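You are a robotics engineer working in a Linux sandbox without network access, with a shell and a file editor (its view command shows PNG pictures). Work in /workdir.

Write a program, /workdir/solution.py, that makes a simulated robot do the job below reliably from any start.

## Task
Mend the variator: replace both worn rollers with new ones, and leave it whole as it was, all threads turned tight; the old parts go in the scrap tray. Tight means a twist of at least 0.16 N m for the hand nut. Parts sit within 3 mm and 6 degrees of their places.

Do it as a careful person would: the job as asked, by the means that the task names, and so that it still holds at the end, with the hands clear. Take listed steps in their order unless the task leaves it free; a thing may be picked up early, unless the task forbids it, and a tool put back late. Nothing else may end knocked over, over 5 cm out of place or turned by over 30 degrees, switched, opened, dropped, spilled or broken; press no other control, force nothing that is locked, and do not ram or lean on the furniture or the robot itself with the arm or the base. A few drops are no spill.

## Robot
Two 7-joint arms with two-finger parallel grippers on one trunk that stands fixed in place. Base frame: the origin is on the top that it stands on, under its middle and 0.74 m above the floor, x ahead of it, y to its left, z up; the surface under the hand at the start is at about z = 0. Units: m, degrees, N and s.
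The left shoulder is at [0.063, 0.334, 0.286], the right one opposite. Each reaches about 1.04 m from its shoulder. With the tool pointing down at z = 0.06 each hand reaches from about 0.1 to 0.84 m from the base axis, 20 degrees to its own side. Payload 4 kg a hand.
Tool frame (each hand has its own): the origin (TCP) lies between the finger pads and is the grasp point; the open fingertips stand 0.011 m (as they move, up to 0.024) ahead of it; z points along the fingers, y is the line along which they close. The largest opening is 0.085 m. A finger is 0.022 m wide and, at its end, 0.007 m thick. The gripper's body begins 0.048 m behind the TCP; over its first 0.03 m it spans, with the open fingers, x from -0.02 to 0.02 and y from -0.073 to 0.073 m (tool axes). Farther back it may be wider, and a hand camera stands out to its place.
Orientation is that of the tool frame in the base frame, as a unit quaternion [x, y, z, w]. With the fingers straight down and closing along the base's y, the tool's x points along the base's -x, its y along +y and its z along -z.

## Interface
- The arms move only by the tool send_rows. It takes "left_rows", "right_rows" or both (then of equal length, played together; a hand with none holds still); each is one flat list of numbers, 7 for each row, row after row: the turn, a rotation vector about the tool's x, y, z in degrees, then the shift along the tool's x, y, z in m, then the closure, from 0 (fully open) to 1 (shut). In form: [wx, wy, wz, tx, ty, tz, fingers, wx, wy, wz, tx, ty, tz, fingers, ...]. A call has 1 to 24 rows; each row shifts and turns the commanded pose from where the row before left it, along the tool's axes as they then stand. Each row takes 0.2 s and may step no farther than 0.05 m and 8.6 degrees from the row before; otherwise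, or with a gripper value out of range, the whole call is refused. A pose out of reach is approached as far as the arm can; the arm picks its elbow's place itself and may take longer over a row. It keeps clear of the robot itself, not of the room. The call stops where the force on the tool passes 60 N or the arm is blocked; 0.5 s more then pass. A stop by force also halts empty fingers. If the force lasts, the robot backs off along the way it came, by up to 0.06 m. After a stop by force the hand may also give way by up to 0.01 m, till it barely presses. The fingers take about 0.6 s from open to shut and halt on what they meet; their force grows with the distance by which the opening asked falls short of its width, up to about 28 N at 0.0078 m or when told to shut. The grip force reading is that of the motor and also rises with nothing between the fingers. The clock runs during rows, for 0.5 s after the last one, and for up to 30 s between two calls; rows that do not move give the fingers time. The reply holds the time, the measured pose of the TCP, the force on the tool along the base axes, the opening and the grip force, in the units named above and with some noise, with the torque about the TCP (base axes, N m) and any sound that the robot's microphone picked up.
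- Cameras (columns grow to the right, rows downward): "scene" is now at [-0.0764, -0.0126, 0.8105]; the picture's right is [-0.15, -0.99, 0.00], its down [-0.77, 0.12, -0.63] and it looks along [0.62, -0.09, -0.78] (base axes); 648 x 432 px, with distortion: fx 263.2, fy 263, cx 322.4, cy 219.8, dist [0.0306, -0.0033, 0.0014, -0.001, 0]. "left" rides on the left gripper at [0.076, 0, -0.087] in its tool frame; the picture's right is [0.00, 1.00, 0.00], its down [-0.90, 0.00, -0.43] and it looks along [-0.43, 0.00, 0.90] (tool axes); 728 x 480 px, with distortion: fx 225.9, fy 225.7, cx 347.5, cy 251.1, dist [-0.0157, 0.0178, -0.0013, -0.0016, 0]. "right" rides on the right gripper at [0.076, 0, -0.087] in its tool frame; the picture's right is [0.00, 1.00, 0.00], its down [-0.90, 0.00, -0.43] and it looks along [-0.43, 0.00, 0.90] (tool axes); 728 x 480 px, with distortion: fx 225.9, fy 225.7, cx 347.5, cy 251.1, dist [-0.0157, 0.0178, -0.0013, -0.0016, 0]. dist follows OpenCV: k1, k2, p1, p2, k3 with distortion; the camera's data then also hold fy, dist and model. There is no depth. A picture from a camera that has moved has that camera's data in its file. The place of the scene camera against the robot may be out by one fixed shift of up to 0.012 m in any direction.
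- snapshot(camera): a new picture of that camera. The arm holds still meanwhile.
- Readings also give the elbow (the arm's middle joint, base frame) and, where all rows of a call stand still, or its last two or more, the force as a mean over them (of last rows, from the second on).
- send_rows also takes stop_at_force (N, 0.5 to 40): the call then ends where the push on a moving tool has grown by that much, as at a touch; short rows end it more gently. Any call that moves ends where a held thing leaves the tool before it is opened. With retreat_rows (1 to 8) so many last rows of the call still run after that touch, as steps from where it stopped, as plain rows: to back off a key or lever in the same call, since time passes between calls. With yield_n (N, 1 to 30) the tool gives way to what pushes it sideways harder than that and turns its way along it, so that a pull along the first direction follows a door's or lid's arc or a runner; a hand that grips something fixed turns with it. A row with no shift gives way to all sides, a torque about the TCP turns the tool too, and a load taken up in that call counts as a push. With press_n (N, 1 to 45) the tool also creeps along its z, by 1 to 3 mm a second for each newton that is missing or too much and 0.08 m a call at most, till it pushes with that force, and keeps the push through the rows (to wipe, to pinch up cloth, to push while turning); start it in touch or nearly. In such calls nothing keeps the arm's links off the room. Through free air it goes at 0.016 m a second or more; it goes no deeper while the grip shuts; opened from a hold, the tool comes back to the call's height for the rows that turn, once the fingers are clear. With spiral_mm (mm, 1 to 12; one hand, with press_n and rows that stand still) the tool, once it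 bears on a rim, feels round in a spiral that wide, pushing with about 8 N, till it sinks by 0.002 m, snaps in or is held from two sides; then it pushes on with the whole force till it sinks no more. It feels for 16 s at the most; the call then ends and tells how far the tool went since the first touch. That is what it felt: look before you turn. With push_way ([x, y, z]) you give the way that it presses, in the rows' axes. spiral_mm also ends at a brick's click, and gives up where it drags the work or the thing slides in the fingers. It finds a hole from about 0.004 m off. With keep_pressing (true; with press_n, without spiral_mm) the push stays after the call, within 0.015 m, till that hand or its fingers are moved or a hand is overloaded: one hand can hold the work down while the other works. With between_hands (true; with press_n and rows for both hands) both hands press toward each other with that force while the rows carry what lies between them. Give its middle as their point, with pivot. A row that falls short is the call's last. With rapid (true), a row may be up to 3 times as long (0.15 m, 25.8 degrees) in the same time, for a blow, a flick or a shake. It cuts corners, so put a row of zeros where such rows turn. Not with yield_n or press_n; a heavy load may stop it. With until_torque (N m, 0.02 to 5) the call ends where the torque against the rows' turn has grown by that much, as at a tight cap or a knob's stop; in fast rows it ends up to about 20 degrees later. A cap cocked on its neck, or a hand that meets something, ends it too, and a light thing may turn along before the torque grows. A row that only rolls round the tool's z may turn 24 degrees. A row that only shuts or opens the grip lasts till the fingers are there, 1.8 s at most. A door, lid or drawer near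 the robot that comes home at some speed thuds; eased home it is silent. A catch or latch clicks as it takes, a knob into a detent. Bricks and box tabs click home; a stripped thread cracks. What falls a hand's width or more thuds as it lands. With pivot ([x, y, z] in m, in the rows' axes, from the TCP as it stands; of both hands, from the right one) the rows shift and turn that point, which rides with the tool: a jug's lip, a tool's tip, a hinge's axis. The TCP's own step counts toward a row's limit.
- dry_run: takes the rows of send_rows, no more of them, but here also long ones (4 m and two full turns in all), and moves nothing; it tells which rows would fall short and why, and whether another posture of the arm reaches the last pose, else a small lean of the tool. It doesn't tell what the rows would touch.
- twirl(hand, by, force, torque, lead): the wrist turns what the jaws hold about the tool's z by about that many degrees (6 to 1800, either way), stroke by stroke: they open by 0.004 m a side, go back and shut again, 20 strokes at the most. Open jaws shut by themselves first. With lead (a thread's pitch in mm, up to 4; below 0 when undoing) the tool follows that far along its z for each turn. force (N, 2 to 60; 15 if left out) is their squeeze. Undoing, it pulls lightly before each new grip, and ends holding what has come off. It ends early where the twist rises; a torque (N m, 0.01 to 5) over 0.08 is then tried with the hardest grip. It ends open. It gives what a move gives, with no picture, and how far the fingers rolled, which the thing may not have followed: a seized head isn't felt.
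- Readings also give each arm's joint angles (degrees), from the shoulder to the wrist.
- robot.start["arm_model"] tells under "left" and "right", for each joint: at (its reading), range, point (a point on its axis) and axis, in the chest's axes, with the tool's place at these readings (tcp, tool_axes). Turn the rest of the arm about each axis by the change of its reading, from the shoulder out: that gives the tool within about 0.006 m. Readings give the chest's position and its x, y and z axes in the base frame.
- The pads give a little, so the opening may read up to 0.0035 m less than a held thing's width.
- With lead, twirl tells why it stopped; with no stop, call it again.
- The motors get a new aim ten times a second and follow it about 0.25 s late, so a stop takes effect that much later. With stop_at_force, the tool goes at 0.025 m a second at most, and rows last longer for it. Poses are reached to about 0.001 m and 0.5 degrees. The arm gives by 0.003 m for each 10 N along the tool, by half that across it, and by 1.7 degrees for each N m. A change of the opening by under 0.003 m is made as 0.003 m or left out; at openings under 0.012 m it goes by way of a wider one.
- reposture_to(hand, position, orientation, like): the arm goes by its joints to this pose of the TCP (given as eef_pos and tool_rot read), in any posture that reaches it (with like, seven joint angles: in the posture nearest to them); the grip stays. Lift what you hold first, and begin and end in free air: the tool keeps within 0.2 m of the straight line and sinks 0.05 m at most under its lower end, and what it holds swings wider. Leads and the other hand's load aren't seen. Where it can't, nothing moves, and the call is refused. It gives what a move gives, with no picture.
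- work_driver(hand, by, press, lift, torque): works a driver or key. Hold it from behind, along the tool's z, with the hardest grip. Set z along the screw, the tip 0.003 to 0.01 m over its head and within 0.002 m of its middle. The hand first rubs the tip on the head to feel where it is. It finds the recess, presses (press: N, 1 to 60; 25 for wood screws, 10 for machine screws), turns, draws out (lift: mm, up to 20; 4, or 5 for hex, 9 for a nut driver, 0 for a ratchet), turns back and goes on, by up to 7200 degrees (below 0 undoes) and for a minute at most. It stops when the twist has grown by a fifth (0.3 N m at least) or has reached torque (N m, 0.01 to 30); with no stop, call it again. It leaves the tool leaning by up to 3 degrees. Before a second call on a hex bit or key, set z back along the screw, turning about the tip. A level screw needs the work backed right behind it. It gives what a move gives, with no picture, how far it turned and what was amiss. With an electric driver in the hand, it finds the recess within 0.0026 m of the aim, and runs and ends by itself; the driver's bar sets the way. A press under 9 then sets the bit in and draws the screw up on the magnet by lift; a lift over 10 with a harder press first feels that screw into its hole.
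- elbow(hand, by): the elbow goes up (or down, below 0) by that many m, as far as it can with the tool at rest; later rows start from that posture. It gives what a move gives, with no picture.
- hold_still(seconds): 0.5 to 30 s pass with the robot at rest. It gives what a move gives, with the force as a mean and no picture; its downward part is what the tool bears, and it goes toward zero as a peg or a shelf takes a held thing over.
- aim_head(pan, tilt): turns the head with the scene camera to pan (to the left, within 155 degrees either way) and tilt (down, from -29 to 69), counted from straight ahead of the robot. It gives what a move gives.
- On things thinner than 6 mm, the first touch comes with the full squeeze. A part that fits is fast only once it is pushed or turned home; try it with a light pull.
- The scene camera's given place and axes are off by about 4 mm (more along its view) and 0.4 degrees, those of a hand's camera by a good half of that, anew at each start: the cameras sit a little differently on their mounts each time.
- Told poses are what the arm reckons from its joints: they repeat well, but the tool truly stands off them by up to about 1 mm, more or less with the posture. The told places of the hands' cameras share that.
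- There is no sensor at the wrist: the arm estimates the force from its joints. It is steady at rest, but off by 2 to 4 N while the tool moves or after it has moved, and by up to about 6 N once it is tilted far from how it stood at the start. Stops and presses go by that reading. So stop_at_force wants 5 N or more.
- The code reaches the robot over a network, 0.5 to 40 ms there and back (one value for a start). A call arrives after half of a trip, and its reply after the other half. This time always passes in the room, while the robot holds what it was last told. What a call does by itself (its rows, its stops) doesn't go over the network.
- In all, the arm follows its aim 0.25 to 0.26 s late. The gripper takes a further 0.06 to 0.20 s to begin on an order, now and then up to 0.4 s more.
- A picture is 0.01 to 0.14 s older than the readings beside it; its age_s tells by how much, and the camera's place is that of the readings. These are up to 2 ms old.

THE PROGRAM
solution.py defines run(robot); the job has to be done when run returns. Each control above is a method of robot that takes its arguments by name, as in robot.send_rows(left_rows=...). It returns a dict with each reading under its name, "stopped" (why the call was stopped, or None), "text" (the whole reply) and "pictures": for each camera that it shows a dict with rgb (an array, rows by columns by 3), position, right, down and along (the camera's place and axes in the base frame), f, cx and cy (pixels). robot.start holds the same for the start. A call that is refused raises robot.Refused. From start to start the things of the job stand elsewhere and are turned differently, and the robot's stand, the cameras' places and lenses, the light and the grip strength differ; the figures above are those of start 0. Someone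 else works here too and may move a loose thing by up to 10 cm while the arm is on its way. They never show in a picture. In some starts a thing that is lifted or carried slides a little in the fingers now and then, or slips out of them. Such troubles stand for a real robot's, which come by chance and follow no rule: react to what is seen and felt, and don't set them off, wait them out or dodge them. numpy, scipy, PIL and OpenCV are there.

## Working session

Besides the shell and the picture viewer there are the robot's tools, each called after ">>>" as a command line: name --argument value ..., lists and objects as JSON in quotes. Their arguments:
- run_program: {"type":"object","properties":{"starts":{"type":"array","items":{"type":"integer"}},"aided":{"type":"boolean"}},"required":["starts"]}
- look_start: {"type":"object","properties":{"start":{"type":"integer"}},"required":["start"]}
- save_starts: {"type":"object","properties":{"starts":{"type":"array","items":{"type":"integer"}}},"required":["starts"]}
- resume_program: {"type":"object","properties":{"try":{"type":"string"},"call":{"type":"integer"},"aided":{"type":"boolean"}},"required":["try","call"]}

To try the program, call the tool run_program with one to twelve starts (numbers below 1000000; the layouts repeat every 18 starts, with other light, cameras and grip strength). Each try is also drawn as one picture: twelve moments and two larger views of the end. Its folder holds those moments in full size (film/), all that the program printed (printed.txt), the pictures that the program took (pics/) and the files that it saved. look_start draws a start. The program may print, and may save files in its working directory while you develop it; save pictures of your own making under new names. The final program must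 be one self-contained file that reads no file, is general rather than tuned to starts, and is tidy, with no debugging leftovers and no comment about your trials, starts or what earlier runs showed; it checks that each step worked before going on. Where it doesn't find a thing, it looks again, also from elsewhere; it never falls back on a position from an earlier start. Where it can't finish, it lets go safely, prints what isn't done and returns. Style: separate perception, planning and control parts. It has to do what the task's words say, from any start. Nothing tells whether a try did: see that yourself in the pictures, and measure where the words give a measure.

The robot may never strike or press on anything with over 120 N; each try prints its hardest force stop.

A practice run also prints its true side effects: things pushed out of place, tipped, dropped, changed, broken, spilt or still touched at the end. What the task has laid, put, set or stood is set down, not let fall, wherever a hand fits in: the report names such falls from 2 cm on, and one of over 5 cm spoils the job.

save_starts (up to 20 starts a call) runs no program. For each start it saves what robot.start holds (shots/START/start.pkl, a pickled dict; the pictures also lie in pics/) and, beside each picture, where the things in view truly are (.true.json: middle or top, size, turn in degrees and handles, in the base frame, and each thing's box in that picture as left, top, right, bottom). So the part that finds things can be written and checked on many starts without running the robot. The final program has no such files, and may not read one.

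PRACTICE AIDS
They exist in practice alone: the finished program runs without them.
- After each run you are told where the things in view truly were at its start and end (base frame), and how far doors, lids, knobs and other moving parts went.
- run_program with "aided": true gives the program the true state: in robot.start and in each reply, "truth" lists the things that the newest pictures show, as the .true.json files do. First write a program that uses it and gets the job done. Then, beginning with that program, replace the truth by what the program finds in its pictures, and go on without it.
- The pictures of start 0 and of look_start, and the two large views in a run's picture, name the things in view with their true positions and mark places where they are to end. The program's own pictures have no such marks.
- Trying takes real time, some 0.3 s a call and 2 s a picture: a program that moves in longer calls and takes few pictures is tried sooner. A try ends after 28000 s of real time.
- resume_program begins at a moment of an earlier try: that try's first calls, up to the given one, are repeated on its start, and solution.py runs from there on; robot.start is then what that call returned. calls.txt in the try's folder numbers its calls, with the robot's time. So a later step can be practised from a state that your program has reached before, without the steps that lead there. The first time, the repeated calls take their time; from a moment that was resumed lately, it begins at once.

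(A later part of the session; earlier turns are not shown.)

```bash
cd /workdir; cat src/d_plan.py
```

```text
# ======================================================================================
# Planning
# ======================================================================================

HOVER = 0.045               # a grip is looked at from this much above
ROLLER_OPENING = 0.032
RELAY = 100                 # cost of a grip after which the part has to be set down and taken anew
LEANS = (0, 7, -7, 14, -14, 27, -27, 38, -38)
TIPPING_LEAN = -27          # taken so, a part can be tipped over by leaning the other way
FINGER_HALF = 0.011
EASY, PASSING, STRAINED = (20, 150), (20, 175), (9, 168)    # the wrist's least bend and most roll


class Bench:
    """What is known of where things are."""

    def __init__(self, board, centre):
        self.board, self.centre = board, centre
        self.stack = [PULLEY, PLATE, COVER, WASHER, NUT]    # what sits on the spindle, bottom first
        self.nut_base = NUT.seat                            # how high the nut is on its thread
        self.inverted = None                                # the nut, while it is taken to be upside down
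        self.pulley = centre                                # the pulley's middle; it has some play
        self.posts = self.first_posts = None                # bearing of one of its guide posts, now and at first
        self.channels = []                                  # (bearing, kind of roller or None)
        self.strays = []                                    # (kind, pose) of rollers elsewhere in the pulley
        self.loose = []                                     # (part, pose) of what lies about
        self.tray = None
        self.misses = []                                    # tool poses at which a grip has failed
        self.grid = Grid(board.pose.p, BOARD.half.max() + 0.2, 0.002)
        cells = self.grid.points(0)
        out = board.toward_leaflet(cells)
        self.far = (out > 0.005) | (board.beyond(cells) > 0.15)
        lip_and_leaflet = np.where(out > -0.022, np.clip(3 * out, 0.022, 0.28), 0.0)
        self.bare = np.maximum(np.where(board.beyond(cells) < 0, BOARD_Z, 0.0), lip_and_leaflet).astype(np.float32)

    def seated(self, part):
        """The pose that a part has on the spindle."""
        return upright(at(self.centre, self.nut_base if part is NUT else part.seat))

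    def rollers_in_place(self):
        return [(part, channel_pose(self.pulley, angle)) for angle, part in self.channels if part is not None]

    def roller_at(self, angle):
        """The kind of roller last seen in the channel of about this bearing, or None."""
        return next((part for other, part in self.channels if abs(wrap(other - angle)) < 15), None)

    def known(self, part):
        """Poses of the loose parts of a kind, but for those that are scrapped."""
        return [pose for other, pose in self.loose
                if other is part and not (part is WORN_ROLLER and self.in_tray(pose.p))]

    def forget(self, part, near):
        self.loose = [(other, pose) for other, pose in self.loose
                      if other is not part or (part in ROLLERS and apart(pose.p, near) > 0.017)]

    def note(self, part, pose):
        self.forget(part, pose.p)
        self.loose.append((part, pose))

    def in_tray(self, point):
        return self.tray is not None and TRAY.beyond(self.tray.inverse()(point)) < 0

    def scrap(self):
        return [pose for part, pose in self.loose if part is WORN_ROLLER and self.in_tray(pose.p)]

    def move_tray(self, tray, scrap, hidden):
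        """Note the tray's pose and the scrap in it. Where some of that may be hidden, the known scrap goes along."""
        if hidden and len(scrap) < len(self.scrap()):
            scrap = [Pose(pose.p + tray.p - self.tray.p, pose.R) for pose in self.scrap()]
        self.loose = [(part, pose) for part, pose in self.loose if not self.in_tray(pose.p)]
        self.loose += [(WORN_ROLLER, pose) for pose in scrap]
        self.tray = tray

    def misses_like(self, tool, degrees):
        """How many grips have failed at about this place and yaw."""
        return sum(apart(tool.p, miss.p) < 0.015 and abs(wrap(tool.yaw - miss.yaw, 180)) < degrees
                   for miss in self.misses)

    def ground(self, part):
        """A height map of what a loose part can lie on; out of sight where it is not to be sought."""
        ground = self.relief((part, *ROLLERS), 0.0)
        ground.heights[self.far] = 1.0
        if part in ROLLERS:
            ground.add_disc(self.centre, COVER.radius, 1.0)
        if part is WORN_ROLLER:
            for nut in self.known(NUT):     # its shaded side looks brown
                ground.add_disc(nut((0, 0, NUT.middle)), NUT.radius, 1.0)
            if self.tray is not None:
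                ground.add_box(self.tray, TRAY.half, 1.0)
        return ground

    def relief(self, without=(), margin=0.003):
        """A height map, widened by a margin, of everything but the loose things of these kinds or with these poses."""
        relief = Relief(self.grid, self.bare.copy(), margin)
        relief.add_box(upright(at(self.centre, 0), self.board.pose.spin), [STAND_HALF] * 2, STAND_TOP)
        for part in self.stack:
            if part is PULLEY:
                self.add_pulley(relief)
            else:
                relief.add_part(part, self.seated(part))
        if self.tray is not None:
            relief.add_box(self.tray, TRAY.half, self.tray.p[2] + TRAY_FLOOR)
            relief.add_box(self.tray, TRAY.half, self.tray.p[2] + TRAY.height, wall=0.003)
        for part, pose in self.strays:
            relief.add_disc(pose.p, part.radius, POST_Z)
        for part, pose in self.loose:
            if not any(other is part or other is pose for other in without):
                relief.add_part(part, pose)
        return relief

    def pulley_relief(self):
        """A fine height map of the open pulley alone, filled up to the top of its walls."""
        grid = Grid(self.pulley, 0.08, 0.0005)
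        relief = Relief(grid, np.zeros((grid.count, grid.count), np.float32), 0.0003)
        relief.add_disc(self.pulley, COVER.radius, WALL_Z)
        self.add_pulley(relief)
        return relief

    def add_pulley(self, relief):
        relief.add_disc(self.centre, 0.009, SPINDLE_TOP)
        relief.add_disc(self.pulley, COVER.radius, ROLLER_Z - NEW_ROLLER.radius if self.channels else WALL_Z)
        relief.add_disc(self.pulley, COVER.radius, PULLEY.seat + PULLEY.rim, wall=0.005)
        relief.add_disc(self.pulley, 0.026, WALL_Z)
        relief.add_disc(self.pulley, 0.013, PULLEY.seat + PULLEY.height)
        middle = at(self.pulley, 0)
        for angle, _ in self.channels:
            relief.add_box(upright(middle + 0.046 * heading(angle), angle), [0.022, WALL_SIDE + 0.001], WALL_Z)
        for angle in () if self.posts is None else self.posts + np.arange(0, 360, 120):
            relief.add_box(upright(middle + POST_CIRCLE * heading(angle), angle), [0.007, 0.002], POST_Z)
        for (part, pose), step in itertools.product(self.rollers_in_place(), np.radians(np.arange(15, 91, 15))):
            half = [part.width / 2 + 0.0005, part.radius * math.sin(step)]
            relief.add_box(upright(pose.p, bearing(pose.axis)), half, ROLLER_Z + part.radius * math.cos(step - 0.15))


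class Relief:
    """A height map."""

    def __init__(self, grid, heights, margin):
        self.grid, self.heights, self.margin = grid, heights, margin

    def add(self, z, outline, wall):
        """Raise the map to z inside an outline, or only along it if the thickness of a wall is given."""
        layer = np.zeros_like(self.heights)
        cv2.fillPoly(layer, [outline(self.margin)] + ([outline(-wall - self.margin)] if wall else []), float(z))
        np.maximum(self.heights, layer, out=self.heights)

    def add_disc(self, middle, radius, z, wall=None):
        def outline(grow):
            return self.grid.index(at(middle, 0) + revolve((radius + grow, 0), count=40))

        self.add(z, outline, wall)

    def add_box(self, pose, half, z, wall=None):
        def outline(grow):
            x, y = np.array(half) + grow
            return self.grid.index(pose([(x, y, 0), (-x, y, 0), (-x, -y, 0), (x, -y, 0)]))

        self.add(z, outline, wall)

    def add_part(self, part, pose):
        top = pose(part.outline)[:, 2].max()
        if part in ROLLERS:
            self.add_disc(pose.p, 0.0135, top)
        else:
            self.add_disc(pose((0, 0, part.middle)), part.radius, top + (0.012 if part is PLATE else 0.0))
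            self.add_disc(pose.p, part.width / 2, pose.p[2] + part.height)

    def under(self, points):
        index = self.grid.index(points).clip(0, self.grid.count - 1)
        return self.heights[index[..., 1], index[..., 0]]

    def clearance(self, points):
        return float((points[:, 2] - self.under(points)).min())


@functools.lru_cache(32)
def hand_points(gap):
    """Points all over the hand and the wrist, in the tool frame."""
    points = []
    for block in hand_blocks(gap) + ARM_BLOCKS:
        near, far = np.array(block)
        spacing = 0.013 if block in ARM_BLOCKS else 0.003 if near[4] == tip_reach(gap) else 0.006
        for share in np.linspace(0, 1, 2 + int(abs(near[4] - far[4]) / spacing)):
            x0, x1, y0, y1, z = near + share * (far - near)
            x, y = np.meshgrid(np.linspace(x0, x1, 2 + int(abs(x1 - x0) / spacing)),
                               np.linspace(y0, y1, 2 + int(abs(y1 - y0) / spacing)))
            keep = np.ones(x.shape, bool)
            keep[1:-1, 1:-1] = share == 0
            points.append(np.c_[x[keep], y[keep], np.full(keep.sum(), z)])
    return np.vstack(points)


def body_points(part):
    """Points on the underside and rim of a part, in its own frame."""
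    if part in ROLLERS:
        return part.outline
    return np.vstack([part.outline] + [revolve((r, 0), count=60) for r in np.arange(part.radius, 0, -0.008)])


class Reach:
    """Which tool poses the arm takes with its elbow up and its joints well within their range."""

    def __init__(self, model, chest):
        joints = np.array(model['point']) + chest
        self.shoulder = at(joints[0], joints[1][2])
        self.upper = np.linalg.norm(joints[3] - joints[1])
        self.fore = np.linalg.norm(joints[5] - joints[3])
        self.hand = np.linalg.norm(np.array(model['tcp']) + chest - joints[5])

    def middle_yaw(self, point):
        """The yaw at which the last joint is in the middle of its range."""
        return bearing(point - self.shoulder) - 180

    def tool(self, p, yaw, lean=0.0):
        middle = self.middle_yaw(p)
        return Tool(p, middle + wrap(yaw - middle), lean)

    def allows(self, tool, limits=EASY):
        (least_bend, most_roll), axes = limits, tool.pose.R
        wrist = tool.p - self.hand * axes[:, 2] - self.shoulder
        span = np.linalg.norm(wrist)
        if not 0.265 < span < self.upper + self.fore - 0.018:
            return False
        crook = math.acos((self.fore ** 2 + span ** 2 - self.upper ** 2) / (2 * self.fore * span))
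        slope = math.asin(wrist[2] / span) - crook
        forearm = math.cos(slope) * heading(bearing(wrist)) + math.sin(slope) * UP
        if not least_bend < math.degrees(math.acos(np.clip(forearm @ axes[:, 2], -1, 1))) < 108:
            return False
        hinge = np.cross(forearm, axes[:, 2])
        hinge /= np.linalg.norm(hinge)
        roll = math.degrees(math.acos(np.clip(-hinge @ axes[:, 1], -1, 1)))
        return hinge @ heading(bearing(wrist) + 90) > 0.35 and roll < most_roll

    def gate(self, tool):
        """An upright pose close by that is easy to reach."""
        wrist = tool.p - self.hand * tool.pose.axis - self.shoulder
        span = np.clip(math.hypot(*wrist[:2]), 0.33, 0.60)
        return Tool(at(self.shoulder + span * heading(bearing(tool.p - self.shoulder)), tool.p[2]), tool.yaw)


def plan_route(reach, relief, body, start, goal):
    """Way points from start to goal: up, across clear of everything, and down."""
    for stops in ([start, goal], [start, reach.gate(start), reach.gate(goal), goal]):
        samples = [a.toward(b, share) for a, b in zip(stops, stops[1:])
                   for share in np.linspace(0, 1, 3 + int(apart(a.p, b.p) / 0.012 + abs(a.yaw - b.yaw) / 12))]
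        cruise = max(tool.p[2] + 0.012 - relief.clearance(tool.pose(body)) for tool in samples)
        if all(reach.allows(tool.at_height(max(tool.p[2], cruise)), PASSING) for tool in samples[1:-1]):
            break
    return [tool.at_height(max(tool.p[2], cruise)) for tool in stops] + [goal]


@dataclass
class Grip:
    tool: Tool
    opening: float
    cost: float
    hover: float = HOVER    # from how much higher it is looked at


def usable(reach, relief, body, tool, least, limits=EASY):
    return (reach.allows(tool, limits) and reach.allows(tool.raised(HOVER), limits)
            and relief.clearance(tool.pose(body)) >= least)


def flat_grips(part, pose, yaw):
    """Ways to take a round part from over its face: (cost, yaw, lean, width, place of the fingertips)."""
    axis, first, leans = UP, yaw, LEANS
    if pose.tilt > 5:
        axis, first, leans = pose.axis, bearing(pose.axis), LEANS + (pose.tilt, -pose.tilt)
    for way, lean, shift in itertools.product(first + np.arange(0, 360, 15), leans, (0, 0.007, -0.007)):
        sideways, closing, ahead = tool_axes(way, lean).T
        askew = math.degrees(math.acos(min(1.0, -axis @ ahead)))
        slant = (FINGER_HALF * abs(axis @ sideways) - shift * (axis @ sideways)
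                 + (part.width / 2 + 0.007) * abs(axis @ closing))
        height = max(part.grip - tip_reach(part.width), 0.001) + slant
        if height < part.height - 0.0025 and askew < 50:
            cost = RELAY * (askew > 2) + askew + 30 * (shift != 0)
            yield cost, way, lean, part.width, pose.p + height * axis + shift * sideways


def rolling_grips(part, pose, yaw):
    """Likewise for a roller, or for the nut on its side or upside down.

    A roller that lies is best taken by its faces. What has to be tipped over is taken by its
    sides, with the hand leaning. In a tight place a part is taken in any way: askew, by its
    top only, or with the fingers' edges.
    """
    across = NUT.width if part is NUT else 2 * part.radius
    stands, first = pose.tilt < 45, bearing(pose.axis) if pose.tilt > 10 else yaw
    to_tip = part is NUT or (part is NEW_ROLLER and pose.tilt < 15)
    for way, lean in itertools.product(first + np.arange(0, 360, 15), LEANS):
        sideways, closing, ahead = tool_axes(way, lean).T
        facing = min(1.0, abs(pose.axis @ closing))
        width = FACE_TO_FACE * facing + across * math.sqrt(1 - facing ** 2)
        if facing < 0.15:
            cost = RELAY * (1 + (lean != TIPPING_LEAN)) if to_tip else RELAY + abs(lean)
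            width, depths = across, (0.003, -0.005) if stands else (0.005,)
        elif facing > 0.98:
            cost, width, depths = 2.5 * RELAY * to_tip + abs(lean), FACE_TO_FACE, (0.002, -0.003)
        elif part is NUT:
            continue
        else:
            cost, depths = 3 * RELAY + abs(lean), (0.004,)
        shifts = (0, 0.006, -0.006) + (() if stands or cost >= 3 * RELAY else (0.012, -0.012))
        for depth, shift in itertools.product(depths, shifts):
            extra = 40 * (depth < 0) + 30 * (shift != 0) + RELAY * (abs(shift) > 0.01)
            yield cost + extra, way, lean, width, pose((0, 0, part.middle)) + depth * ahead + shift * sideways


def plan_grip(bench, reach, part, pose, yaw):
    """The best grip on a loose part, with about this yaw if it can be and unlike those that failed; or None."""
    rolls = part in ROLLERS or part is bench.inverted or (part is NUT and pose.tilt > 45)
    ways = []
    for cost, way, lean, width, tips in (rolling_grips if rolls else flat_grips)(part, pose, yaw):
        tool = reach.tool(tips - tip_reach(width) * tool_axes(way, lean)[:, 2], way, lean)
        ways.append((cost + 1.5 * RELAY * bench.misses_like(tool, 25) + abs(tool.yaw - yaw) / 20, tool, width))
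    ways.sort(key=lambda way: way[0])
    wide, narrow = bench.relief([pose]), bench.relief([pose], 0.001)
    demands = ((wide, 0.014, EASY), (narrow, 0.008, EASY), (narrow, 0.008, STRAINED))
    ranks = [[way for way in ways if way[0] < RELAY], [way for way in ways if way[0] >= RELAY]]
    for rank, (relief, play, limits) in itertools.product(ranks, demands):
        for cost, tool, width in rank:
            if usable(reach, relief, hand_points(round(width + play, 3)), tool, 0.0005 if rolls else -0.002, limits):
                return Grip(tool, width + play, cost, HOVER + 0.06 * (part.large and pose.tilt > 20))
    return None


def plan_groping(bench, reach, pose, yaw):
    """The deepest grip on a roller astray in the pulley, or None. Leaning fingers get a corner into a narrow place."""
    relief, body, grips = bench.pulley_relief(), hand_points(ROLLER_OPENING), []
    for way, lean, shift in itertools.product(range(0, 360, 10), LEANS + (45, -45), np.linspace(-0.009, 0.009, 7)):
        sideways, closing, ahead = tool_axes(way, lean).T
        tool = reach.tool(at(pose.p, WALL_Z) + shift * sideways - tip_reach(ROLLER_OPENING) * ahead, way, lean)
        above = 0.001 - relief.clearance(tool.pose(body))
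        cost = (10000 * above + 2000 * abs(shift) + 15 * (1 - abs(pose.axis @ closing)) + abs(lean) / 4
                + 25 * bench.misses_like(tool, 8) + abs(tool.yaw - yaw) / 40)
        if above < 0.014:
            grips.append(Grip(tool.raised(above), ROLLER_OPENING, cost))
    grips.sort(key=lambda grip: grip.cost)
    return next((grip for grip in grips if usable(reach, relief, body, grip.tool, 0, STRAINED)), None)


def by_faces(in_hand):
    return abs(in_hand.axis[1]) > 0.9


def tipped(in_hand):
    """By how many degrees the tool has to lean for a held part's axis to be vertical."""
    return wrap(math.degrees(math.atan2(in_hand.axis[0], -in_hand.axis[2])), 180)


def held_well(part, in_hand):
    """Whether a part can go into the variator as it is held."""
    if part in ROLLERS:
        return by_faces(in_hand) and abs(in_hand.p[0]) < 0.009
    return not by_faces(in_hand) and abs(tipped(in_hand)) < {NUT: 4, WASHER: 12}.get(part, 30)


def resting_lean(in_hand, on_side, lean):
    """The lean that lays a held part on its side, or else flat; the present one if there is none."""
    if by_faces(in_hand):
        return 0.0
    wanted = wrap(tipped(in_hand) + 90 * on_side, 180)
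    return min(wanted, 50.0) if -42 < wanted < 72 else lean


def free_places(bench, relief, radius, cost, overhang=0.0):
    """Places on the board, cheapest first, with nothing but bare board within a radius."""
    taken = relief.heights > BOARD_Z + 1e-4
    rails = bench.grid.index(bench.board.rails)
    taken[rails[:, 1], rails[:, 0]] = True
    room = cv2.distanceTransform((~taken).astype(np.uint8), cv2.DIST_L2, 5) * bench.grid.cell
    places = bench.grid.points(BOARD_Z)[::3, ::3][room[::3, ::3] > radius]
    places = places[bench.board.beyond(places) < overhang - radius]
    return places[np.argsort(cost(places))]


def plan_parking(bench, reach, part, in_hand, yaw):
    """Where to set a round part down, so that those still to come find room too; or None."""
    def cost(places):
        from_variator = np.linalg.norm(places[:, :2] - bench.centre, axis=1)
        return np.abs(from_variator - 0.175) + 0.35 * np.linalg.norm(places[:, :2] - reach.shoulder[:2], axis=1)

    def berth(other):
        return other.radius + (room / 4 if other in (COVER, PLATE) else room)

    @functools.cache
    def tool_at(other, place):
        tools = (reach.tool(at(place, BOARD_Z + other.grip), yaw + change) for change in (0, -45, 45, -90, 90))
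        return next((tool for tool in tools if usable(reach, relief, bodies[other], tool.raised(0.003), 0)), None)

    def arrange(options):
        (first, places), *rest = options
        for place in places:
            left = [(other, p[np.linalg.norm(p - place, axis=1) > berth(first) + berth(other)]) for other, p in rest]
            if all(len(p) for _, p in left) and tool_at(first, tuple(place)) is not None:
                others = arrange(left) if left else {}
                if others is not None:
                    return {first: tool_at(first, tuple(place)), **others}
        return None

    def within_reach(other, places):
        return places[[any(reach.allows(reach.tool(at(place, BOARD_Z + other.grip), yaw + a)) for a in (0, -90))
                       for place in places]]

    to_come = [other for other in (COVER, PLATE, NUT, WASHER) if other is part or other in bench.stack]
    bodies = {other: hand_points(other.width + 0.014) for other in to_come}
    demands = ((0.024, 0, to_come), (0.016, 0.3, to_come), (0.008, 0.4, to_come), (0.004, 0.5, [part]))
    for room, overhang, parts in demands:
        relief = bench.relief()
        for other, pose in bench.loose:
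            if other in ROLLERS:
                relief.add_disc(pose.p, 0.015 + room, pose.p[2] + other.radius)
        tool_at.cache_clear()
        options = [(other, free_places(bench, relief, berth(other), cost, overhang * other.radius)) for other in parts]
        plan = arrange([(other, within_reach(other, places)) for other, places in options])
        if plan is not None:
            return resting_tool(reach, part, in_hand, at(plan[part].p, BOARD_Z), plan[part].yaw, tipped(in_hand))
    return None


def resting_tool(reach, part, in_hand, place, yaw, lean):
    """The tool pose at which a held part just rests on a place."""
    tool = reach.tool(place, yaw, lean)
    held = tool.pose * in_hand
    lowest = held(body_points(part))[:, 2].min()
    return Tool(place + place - at(held((0, 0, part.middle)), lowest), tool.yaw, lean)


def plan_relay(bench, reach, part, in_hand, now):
    """Where and how to set a part down so that it can be taken better; or None.

    The nut is turned over by way of its side: it is tipped twice with the same yaw.
    """
    def next_grips(tool):
        rest = come_to_rest(part, tool.pose * in_hand, BOARD_Z)
        p = rest((0, 0, part.middle)) + 0.02 * UP if rest.tilt > 45 else rest.p + (part.grip or 0.02) * UP
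        if part is NUT and rest.tilt > 45:
            return [reach.tool(p, tool.yaw + 90 * by_faces(in_hand), TIPPING_LEAN)]
        return [reach.tool(p, (bearing(rest.axis) + 90 if rest.tilt > 45 else now.yaw) + half) for half in (0, 180)]

    relief, body = bench.relief(), hand_points(part.width + 0.018)
    lean = resting_lean(in_hand, part in ROLLERS or part is bench.inverted, now.lean)
    for room in (0.03, 0.014):
        places = free_places(bench, relief, part.radius + room, lambda p: np.linalg.norm(p[:, :2] - now.p[:2], axis=1))
        places = [place for place in places[:2400:13] if apart(place, bench.centre) > 0.14]
        for place, change in itertools.product(places, sorted(range(-180, 180, 30), key=abs)):
            tool = resting_tool(reach, part, in_hand, place, now.yaw + change, lean)
            if (usable(reach, relief, body, tool.raised(0.003), 0)
                    and any(usable(reach, relief, body, grip, 0) for grip in next_grips(tool))):
                return tool
    return None


def come_to_rest(part, pose, level):
    """The pose that a part settles in when it is let go on a level."""
    middle = pose((0, 0, part.middle))
    if pose.tilt > 45:
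        return lying(at(middle, level + part.radius) - part.middle * heading(bearing(pose.axis)), bearing(pose.axis))
    return upright(at(middle, level + (part.width / 2 if part in ROLLERS else 0.0)), pose.spin)


def plan_scrapping(bench, reach, part, in_hand):
    """Where to set a roller down in the tray, or None."""
    relief, body = bench.relief(margin=0.005), np.vstack([hand_points(ROLLER_OPENING), in_hand(part.outline)])
    floor = bench.tray.p[2] + TRAY_FLOOR
    spots = [bench.tray((x, y, 0)) for x in (-0.024, -0.012, 0, 0.012, 0.024) for y in (-0.018, 0, 0.018)]
    spots.sort(key=lambda spot: apart(spot, bench.tray.p) if bench.scrap() else -apart(spot, reach.shoulder))
    outward = reach.middle_yaw(bench.tray.p)
    yaws = sorted((bench.tray.spin + a for a in range(0, 360, 15)),
                  key=lambda yaw: abs(wrap(yaw - outward)) + 2 * abs(wrap(yaw - bench.tray.spin, 90)))
    for above, lean, yaw, spot in itertools.product((0.001, 0.008, 0.016), (0, 15, 25, 35, 45), yaws[:5], spots):
        tool = resting_tool(reach, part, in_hand, at(spot, floor), yaw, lean)
        if usable(reach, relief, body, tool.raised(above), 0):
            return tool.raised(above - 0.001)
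    return None


def plan_view(reach, point, height, yaw):
    """A tool pose that puts the camera straight over a point, or else has it look there at a slant."""
    for lean, change in itertools.product((0, 15, 30), sorted(range(-180, 180, 20), key=abs)):
        sight = tool_axes(yaw + change, lean) @ [CAMERA_AHEAD, 0, height - CAMERA_ABOVE]
        tool = reach.tool(at(point, 0) - sight, yaw + change, lean)
        if reach.allows(tool):
            return tool
    return reach.gate(reach.tool(at(point, height - CAMERA_ABOVE), reach.middle_yaw(at(point, 0))))
```

```bash
cd /workdir; cat src/e_arm.py; sed -n 1,260p src/f_job.py
```

```text
# ======================================================================================
# Control
# ======================================================================================

ROWS_PER_CALL = 24
TOUCH = 6.0                 # N that end a careful move
WRIST_GIVE = 1.7            # degrees for each N m


class Mishap(Failure):
    """A move went amiss in a way that is worth another try."""


def closure(gap):
    return float(np.clip(1 - gap / FULL_GAP, 0, 1))


class Arm:
    """One arm: turns poses into rows, and keeps track of its commanded pose and of what it holds."""

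    def __init__(self, robot, side):
        self.robot, self.side = robot, side
        self.reach = Reach(robot.start['arm_model'][side], np.array(robot.start['chest position']))
        self.part = self.in_hand = None
        self.least_gap = 0.0            # fingers that shut further have lost the part
        self.read(robot.start)
        self.lost_at = self.pose.p      # where a part last slipped out
        self.restart()
        self.closure = closure(self.gap)

    def read(self, reply):
        self.pose = Pose(np.array(reply[self.side + '_eef_pos'], float),
                         Rot.from_quat(reply[self.side + '_tool_rot']).as_matrix())
        self.gap = reply[self.side + '_finger_gap']
        self.twist = reply[self.side + '_torque'][2]
        self.roll_joint = reply[self.side + '_joint angles'][6]
        return reply

    def measured(self):
        """The measured pose as a Tool."""
        yaw = bearing(self.pose.R[:, 1]) - 90
        lean = math.degrees(math.atan2(-self.pose.axis @ heading(yaw), -self.pose.axis[2]))
        about = self.reach.middle_yaw(self.pose.p) + self.roll_joint
        return Tool(self.pose.p, about + wrap(yaw - about), lean)

    def felt_twist(self):
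        """The twist against a turn to the right: the mean of its reading and of what the wrist's lag tells."""
        return (self.twist + (self.measured().yaw - self.aim.yaw) / WRIST_GIVE) / 2

    def restart(self):
        """After a stop, the robot's commanded pose is the measured one."""
        self.command, self.aim = self.pose, self.measured()

    @property
    def held(self):
        """The pose of the part in the fingers."""
        return self.pose * self.in_hand

    def send(self, rows, **options):
        """Play rows; tell whether they all ran."""
        for first in range(0, len(rows), ROWS_PER_CALL):
            batch = np.array(rows[first:first + ROWS_PER_CALL], float)
            reply = self.read(self.robot.send_rows(**{self.side + '_rows': batch.ravel().tolist()}, **options))
            for row in batch:
                self.command = self.command * Pose(row[3:6], Rot.from_rotvec(row[:3], degrees=True).as_matrix())
            stopped = reply['stopped'] or 'out of reach' in reply['text']
            if stopped:
                self.restart()
            if self.part is not None and self.gap < self.least_gap:
                part, self.part, self.lost_at = self.part, None, self.pose.p
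                raise Mishap(f'the {part.name} slipped out of the fingers')
            if stopped:
                return False
        return True

    def row(self, before, after):
        step = before.inverse() * after
        return [*Rot.from_matrix(step.R).as_rotvec(degrees=True), *step.p, self.closure]

    def follow(self, stops, step=0.04, **options):
        """Go through tool poses on straight lines; tell whether the last was reached."""
        rows, before, start = [], self.command, self.aim
        for stop in stops:
            swing = abs(stop.yaw - start.yaw) + abs(stop.lean - start.lean)
            count = max(np.linalg.norm(stop.p - before.p) / step, swing / 7.5)
            if count < 0.05 and stop is not stops[-1]:
                continue
            count = max(1, math.ceil(count))
            offset = start.pose.inverse() * before
            for k in range(1, count + 1):
                after = start.toward(stop, k / count).pose * offset.scaled(1 - k / count)
                rows.append(self.row(before, after))
                before = after
            start = stop
        arrived = self.send(rows, **options)
        if arrived:
            self.aim = stops[-1]
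        return arrived

    def move(self, stops, step=0.04):
        """Go through free air; then take half of what the hand stands off its aim into account."""
        if not self.follow(stops, step):
            raise Mishap('the arm was stopped on its way')
        self.command = self.command * (self.command.inverse() * self.pose).scaled(0.5)

    def feel(self, goal, force=TOUCH, step=0.005):
        """Go slowly toward a pose until something is touched or holds the hand back; tell whether it was."""
        way = (goal.p - self.aim.p) / max(np.linalg.norm(goal.p - self.aim.p), 1e-6)
        return not self.follow([goal], step, stop_at_force=force) or (goal.p - self.pose.p) @ way > 0.002

    def set_fingers(self, gap):
        self.closure = closure(gap)
        self.send([[0] * 6 + [self.closure]])

    def take(self, part, pose, any_way=False):
        """Shut the fingers on a part; tell whether they found it, the usual way or in any way that it may lie."""
        self.set_fingers(0)
        least, most = (FACE_TO_FACE, max(part.width, 0.029)) if any_way else (part.width, part.width)
        if not least - 0.0028 < self.gap < most + 0.0028:
            return False
        self.hold(part, pose)
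        return True

    def hold(self, part, pose):
        """Note a part as held; the fingers centre it and set its axis along or square to their closing line."""
        in_hand = self.pose.inverse() * pose
        axis = in_hand.axis * ([0, 1, 0] if self.gap < FACE_TO_FACE + 0.0015 else [1, 0, 1])
        normal = np.cross(in_hand.axis, axis)
        size = max(np.linalg.norm(normal), 1e-12)
        squaring = Rot.from_rotvec(normal / size * math.atan2(size, in_hand.axis @ axis)).as_matrix()
        middle = in_hand((0, 0, part.middle)) * [1, 0, 1]
        self.part, self.in_hand = part, Pose(middle - part.middle * squaring @ in_hand.axis, squaring @ in_hand.R)
        self.least_gap = min(self.gap, part.width) - 0.004

    def release(self, gap):
        self.part = None
        self.set_fingers(gap)

    def roll(self, degrees, gap, lead=0.0, per_row=14.0, **options):
        """Set the fingers, then turn about the upright tool's axis, rising by `lead` for each turn to the left."""
        rows = [[0] * 6 + [closure(gap)]] if closure(gap) != self.closure else []
        self.closure = closure(gap)
        count = max(1, math.ceil(abs(degrees) / per_row))
        rise = lead * degrees / 360
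        rows += [[0, 0, -degrees / count, 0, 0, -rise / count, self.closure]] * count
        goal = Tool(self.aim.p + rise * UP, self.aim.yaw + degrees, self.aim.lean)
        arrived = self.send(rows, **options)
        if arrived:
            self.aim = goal
        return arrived

    def reposture(self, tool):
        """Go to a pose by the joints, ending with the elbow up."""
        middle = self.reach.middle_yaw(tool.p)
        like = [middle + 180, 26, 0, 89, 0, 65, tool.yaw - middle]
        reply = self.read(self.robot.reposture_to(hand=self.side, position=tool.p.tolist(), like=like,
                                                  orientation=Rot.from_matrix(tool.pose.R).as_quat().tolist()))
        self.restart()
        if not reply['stopped'] and np.linalg.norm(self.pose.p - tool.p) < 0.003:
            self.command, self.aim = tool.pose, tool


# ======================================================================================
# The job
# ======================================================================================

WORK_YAW = -90.0            # the large parts come off and go on with the camera to the left
STROKE = 320.0              # the wrist's turn for one grip on the nut
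NUT_OPENING = 0.047
TIGHT = 0.22                # N m that have to be felt; the task asks for 0.16
OVER_SPINDLE = 0.205        # height from which the hand looks at what sits on the spindle
WORN_COUNT = 2
LEFT_REST = Tool(np.array([0.73, 0.15, 0.57]), 0.0, -60.0)     # high up, out of the right arm's way


class Repair:
    """The steps of the job. Each looks before it acts, checks what it did, and tries again if need be."""

    def __init__(self, robot):
        self.robot = robot
        self.arm = Arm(robot, 'right')
        self.reach = self.arm.reach
        self.mount, self.gain = np.zeros(6), np.ones(3)
        self.bench = None

    def steps(self):
        return [('find the variator', self.survey),
                ('undo the hand nut', lambda: self.take_off(NUT)),
                ('take the washer off', lambda: self.take_off(WASHER)),
                ('take the dust cover off', lambda: self.take_off(COVER)),
                ('take the ramp plate off', lambda: self.take_off(PLATE)),
                ('put the worn rollers in the scrap tray', self.scrap_worn_rollers),
                ('fit the new rollers', self.fit_new_rollers),
                ('put the ramp plate on', lambda: self.put_on(PLATE)),
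                ('put the dust cover on', lambda: self.put_on(COVER)),
                ('put the washer on', lambda: self.put_on(WASHER)),
                ('screw the hand nut tight', lambda: self.put_on(NUT)),
                ('check the whole', self.inspect)]

    # ---- looking and moving --------------------------------------------------------------

    def look(self):
        """A view from the hand. A held part is measured in it, since it may have slid, and then left out."""
        arm = self.arm
        view = View(self.robot.snapshot(camera='right')['pictures']['right'], arm.gap, arm.pose, self.mount, self.gain)
        if arm.part is not None:
            pose = fit_held(view, arm.part, arm.held)
            log('hold', arm.part.name, arm.in_hand, '->', pose and arm.pose.inverse() * pose)  # DEV
            if pose is not None:
                arm.in_hand = arm.pose.inverse() * pose
            view.hide(arm.held(arm.part.outline), 3)
        return view

    def body(self, gap=0.0):
        """Points on the hand, open by at least this gap, and on what it holds."""
        arm = self.arm
        hand = hand_points(round(max(gap, arm.gap), 3))
        return hand if arm.part is None else np.vstack([hand, arm.in_hand(body_points(arm.part))])

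    def go(self, goal, gap=0.0):
        """Bring the tool to a pose, clear of everything; an empty hand sets its opening on the way."""
        arm = self.arm
        route = plan_route(self.reach, self.bench.relief(), self.body(gap), arm.aim, goal)
        if gap and arm.part is None:
            arm.closure = closure(gap)
        arm.move(route, 0.04 if arm.part is None else 0.03)

    def look_over(self, point, height, yaw=None):
        tool = plan_view(self.reach, point, height, self.arm.aim.yaw if yaw is None else yaw)
        self.go(tool.raised(max(0.0, 0.012 - self.bench.relief().clearance(tool.pose(self.body())))))
        return self.look()

    def rise(self, by):
        self.arm.move([self.arm.aim.raised(by)], 0.015)

    def recover(self, mishap):
        """Get clear after a mishap, and leave empty fingers open."""
        print(f'Trying again: {mishap}.')
        if self.arm.part is None:
            self.arm.set_fingers(max(self.arm.gap + 0.008, ROLLER_OPENING))
        self.arm.follow([self.arm.aim.raised(0.02)], 0.01)

    def persist(self, action, tries=6):
        """Repeat an action until it tells that nothing is left to do."""
        trouble = 'it did not succeed'
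        for _ in range(tries):
            try:
                if action():
                    return
            except Mishap as mishap:
                trouble = str(mishap)
                self.recover(mishap)
        raise Failure(trouble)

    # ---- finding things --------------------------------------------------------------------

    def first_sight(self):
        """Where the hand is to look for the variator.

        That is where the first pictures show it, or the head after turning; else the middle of the arm's range.
        """
        start = self.robot.start
        middle = self.reach.shoulder + [0.45, 0.15, 0]
        centre = find_variator([View(picture) for picture in start['pictures'].values()], middle, 0.5)
        for pan, tilt in ((-15, 50), (-40, 50), (15, 50), (-15, 65), (-15, 35)):
            if centre is None:
                self.robot.aim_head(pan=pan, tilt=tilt)
                centre = find_variator([View(self.robot.snapshot(camera='scene')['pictures']['scene'])], middle, 0.5)
        return middle[:2] if centre is None else centre

    def survey(self):
        """Find the variator, the board, the tray and the new rollers, and calibrate the hand camera."""
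        arm, centre = self.arm, self.first_sight()
        left = Arm(self.robot, 'left')
        if left.pose.p[1] < LEFT_REST.p[1] + 0.05:
            left.follow([LEFT_REST])
        arm.reposture(Tool(at(centre, 0.33), WORK_YAW))
        first = self.stroke_yaws(centre)[0]
        for shift in ((0, 0), (-0.06, 0.05), (0.05, -0.04), (-0.1, -0.05)):
            if shift != (0, 0):
                arm.move([arm.aim.at_height(0.33), Tool(at(centre + shift, 0.33), WORK_YAW)])
            views = [self.look()]
            self.gain = colour_gain(views[0], centre)
            views[0].adjust(self.mount, self.gain)
            seen = find_variator(views, centre, 0.35)
            if seen is None:
                continue
            centre = seen
            for offset, z, yaw in (((0.03, -0.05), 0.28, -170), ((-0.04, 0.0), 0.23, -250), ((0, 0), 0.21, first)):
                arm.move([Tool(at(centre + offset, z), yaw)])
                views.append(self.look())
            found = calibrate_camera(views, centre)
            log('calibration', found)  # DEV
            if found is None:
                continue
            mount, centre = found
            for view in views:
                view.adjust(mount, self.gain)
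            board = find_board(views, centre)
            if board is not None:
                self.mount, self.bench = mount, Bench(board, centre)
                self.bench.tray = find_tray(views[0], board, board.pose.p, BOARD.half.max())
                for view in views[1::-1]:
                    self.note_sightings(view, NEW_ROLLER, board.pose.p, 0.5)
                log('board', board.pose, board.leaflet, len(board.rails), 'tray', self.bench.tray, [p for _, p in self.bench.loose])  # DEV
                return
            for view in views:
                view.adjust(self.mount, self.gain)
        raise Failure('the variator and its board were not found')

    def viewpoints(self, near):
        """Views from above: of a place, then of the whole board from both sides, then of one piece after another."""
        yield self.look_over(near, 0.30)
        board = self.bench.board.pose
        halves = sorted((board((x, 0, 0)) for x in (-0.17, 0.14)), key=lambda p: apart(p, near))
        for yaw, point in zip((WORK_YAW, WORK_YAW, WORK_YAW - 180, WORK_YAW - 180), halves + halves[::-1]):
            yield self.look_over(point - 0.08 * heading(yaw), 0.36, yaw)
        for x, y in ((-0.2, 0.08), (-0.16, -0.13), (0.0, -0.19), (0.16, -0.13), (0.2, 0.08), (0.0, 0.08)):
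            yield self.look_over(board((x, y, 0)), 0.25)

    def see_variator(self, view):
        """Update the spindle's place from a view; tell whether it was seen."""
        bench = self.bench
        for part in (COVER, PULLEY) if COVER in bench.stack else (PULLEY, COVER):
            pose = find_seated(view, part, bench.centre, 0.12)
            if pose is not None:
                bench.centre = pose.p[:2] if NUT in bench.stack else find_spindle(view, pose.p)
                bench.pulley = pose.p[:2]
                log('variator', pose, bench.centre)  # DEV
                return True
        return False

    def view_variator(self):
        """A view of the variator from above, with the spindle's place brought up to date; None if it is hidden."""
        for height in (0.29, 0.36, 0.30, 0.40):
            for _ in range(2):
                view = self.look_over(self.bench.centre, height)
                if not self.see_variator(view):
                    break
                if apart(view.camera.p, self.bench.centre) < 0.025:
                    return view
        return None

    def over_spindle(self, yaw, gap):
        """Hover over the spindle, wherever it now is. Gives the view from there, or None likewise."""
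        for _ in range(3):
            self.go(Tool(at(self.bench.centre, OVER_SPINDLE), yaw), gap)
            view = self.look()
            if self.see_variator(view):
                if apart(self.arm.pose.p, self.bench.centre) < 0.004:
                    return view
            elif self.view_variator() is None:
                break
        return None

    def view_seated(self, part, yaw):
        """A view that shows a part in its place on the spindle, from a second side if need be; or None."""
        for side in (yaw, yaw + math.copysign(100, self.reach.middle_yaw(self.arm.pose.p) - yaw)):
            view = self.over_spindle(side, min(part.width + 0.014, NUT_OPENING))
            if view is None or sits_at(view, part, self.bench.seated(part)):
                return view
        return None

    def note_sightings(self, view, part, near, half):
        """Note the loose parts of a kind within a square, and give their poses; scrapped rollers do not count."""
        bench = self.bench
        if part in ROLLERS:
            for roller, pose in bench.rollers_in_place():
                view.hide(pose(roller.outline), 3)
        poses = find_loose(view, part, bench.ground(part).under, bench.centre, near, half)
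        for pose in poses:
            bench.note(part, pose)
        return poses

    def search(self, part):
        """Look for loose parts of a kind, from one place after another."""
        for view in self.viewpoints(self.arm.lost_at):
            poses = self.note_sightings(view, part, view.camera.p, 0.3)
            log('search', part.name, poses)  # DEV
            if poses:
                return poses
        raise Failure(f'no {part.name} was found')

    # ---- picking up and setting down -------------------------------------------------------

    def choose(self, part):
        """The loose part to take next, and a grip on it or None."""
        arm, bench = self.arm, self.bench
        poses = bench.known(part) or self.search(part)
        yaw = arm.aim.yaw if part in ROLLERS or poses[0].tilt > 80 else WORK_YAW
        plans = [(pose, plan_grip(bench, self.reach, part, pose, yaw)) for pose in poses]
        return min(plans, key=lambda p: (p[1].cost // RELAY if p[1] else math.inf, apart(p[0].p, arm.pose.p)))

    def pick_up(self, part):
        """Pick a loose part up, after looking again from just above it."""
        arm, bench = self.arm, self.bench
        before = None
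        for looks in range(10):
            pose, grip = self.choose(part)
            log('pick', part.name, pose, grip)  # DEV
            if grip is None:
                view = self.look_over(pose.p, pose.p[2] + 0.16 + 0.02 * looks, arm.aim.yaw + 70 * looks)
            elif looks and (self.is_above(grip) or (looks > 2 and apart(pose.p, before.p) < 0.003)):
                self.grasp(part, pose, grip, 0.008 if part in ROLLERS and bench.misses_like(grip.tool, 90) else 0.003)
                return
            else:
                self.go(grip.tool.raised(grip.hover), grip.opening)
                view = self.look()
            bench.forget(part, pose.p)
            for seen in self.note_sightings(view, part, pose.p, 0.13):
                if part in (COVER, PLATE):
                    seen.R = seen.R @ turn('z', pose.spin - seen.spin)
            before = pose
        raise Failure(f'no way was found to pick the {part.name} up')

    def is_above(self, grip):
        aim, goal = self.arm.aim, grip.tool.raised(grip.hover)
        return (np.linalg.norm(aim.p - goal.p) < 0.012
                and abs(aim.yaw - goal.yaw) < 16 and abs(aim.lean - goal.lean) < 10)
```

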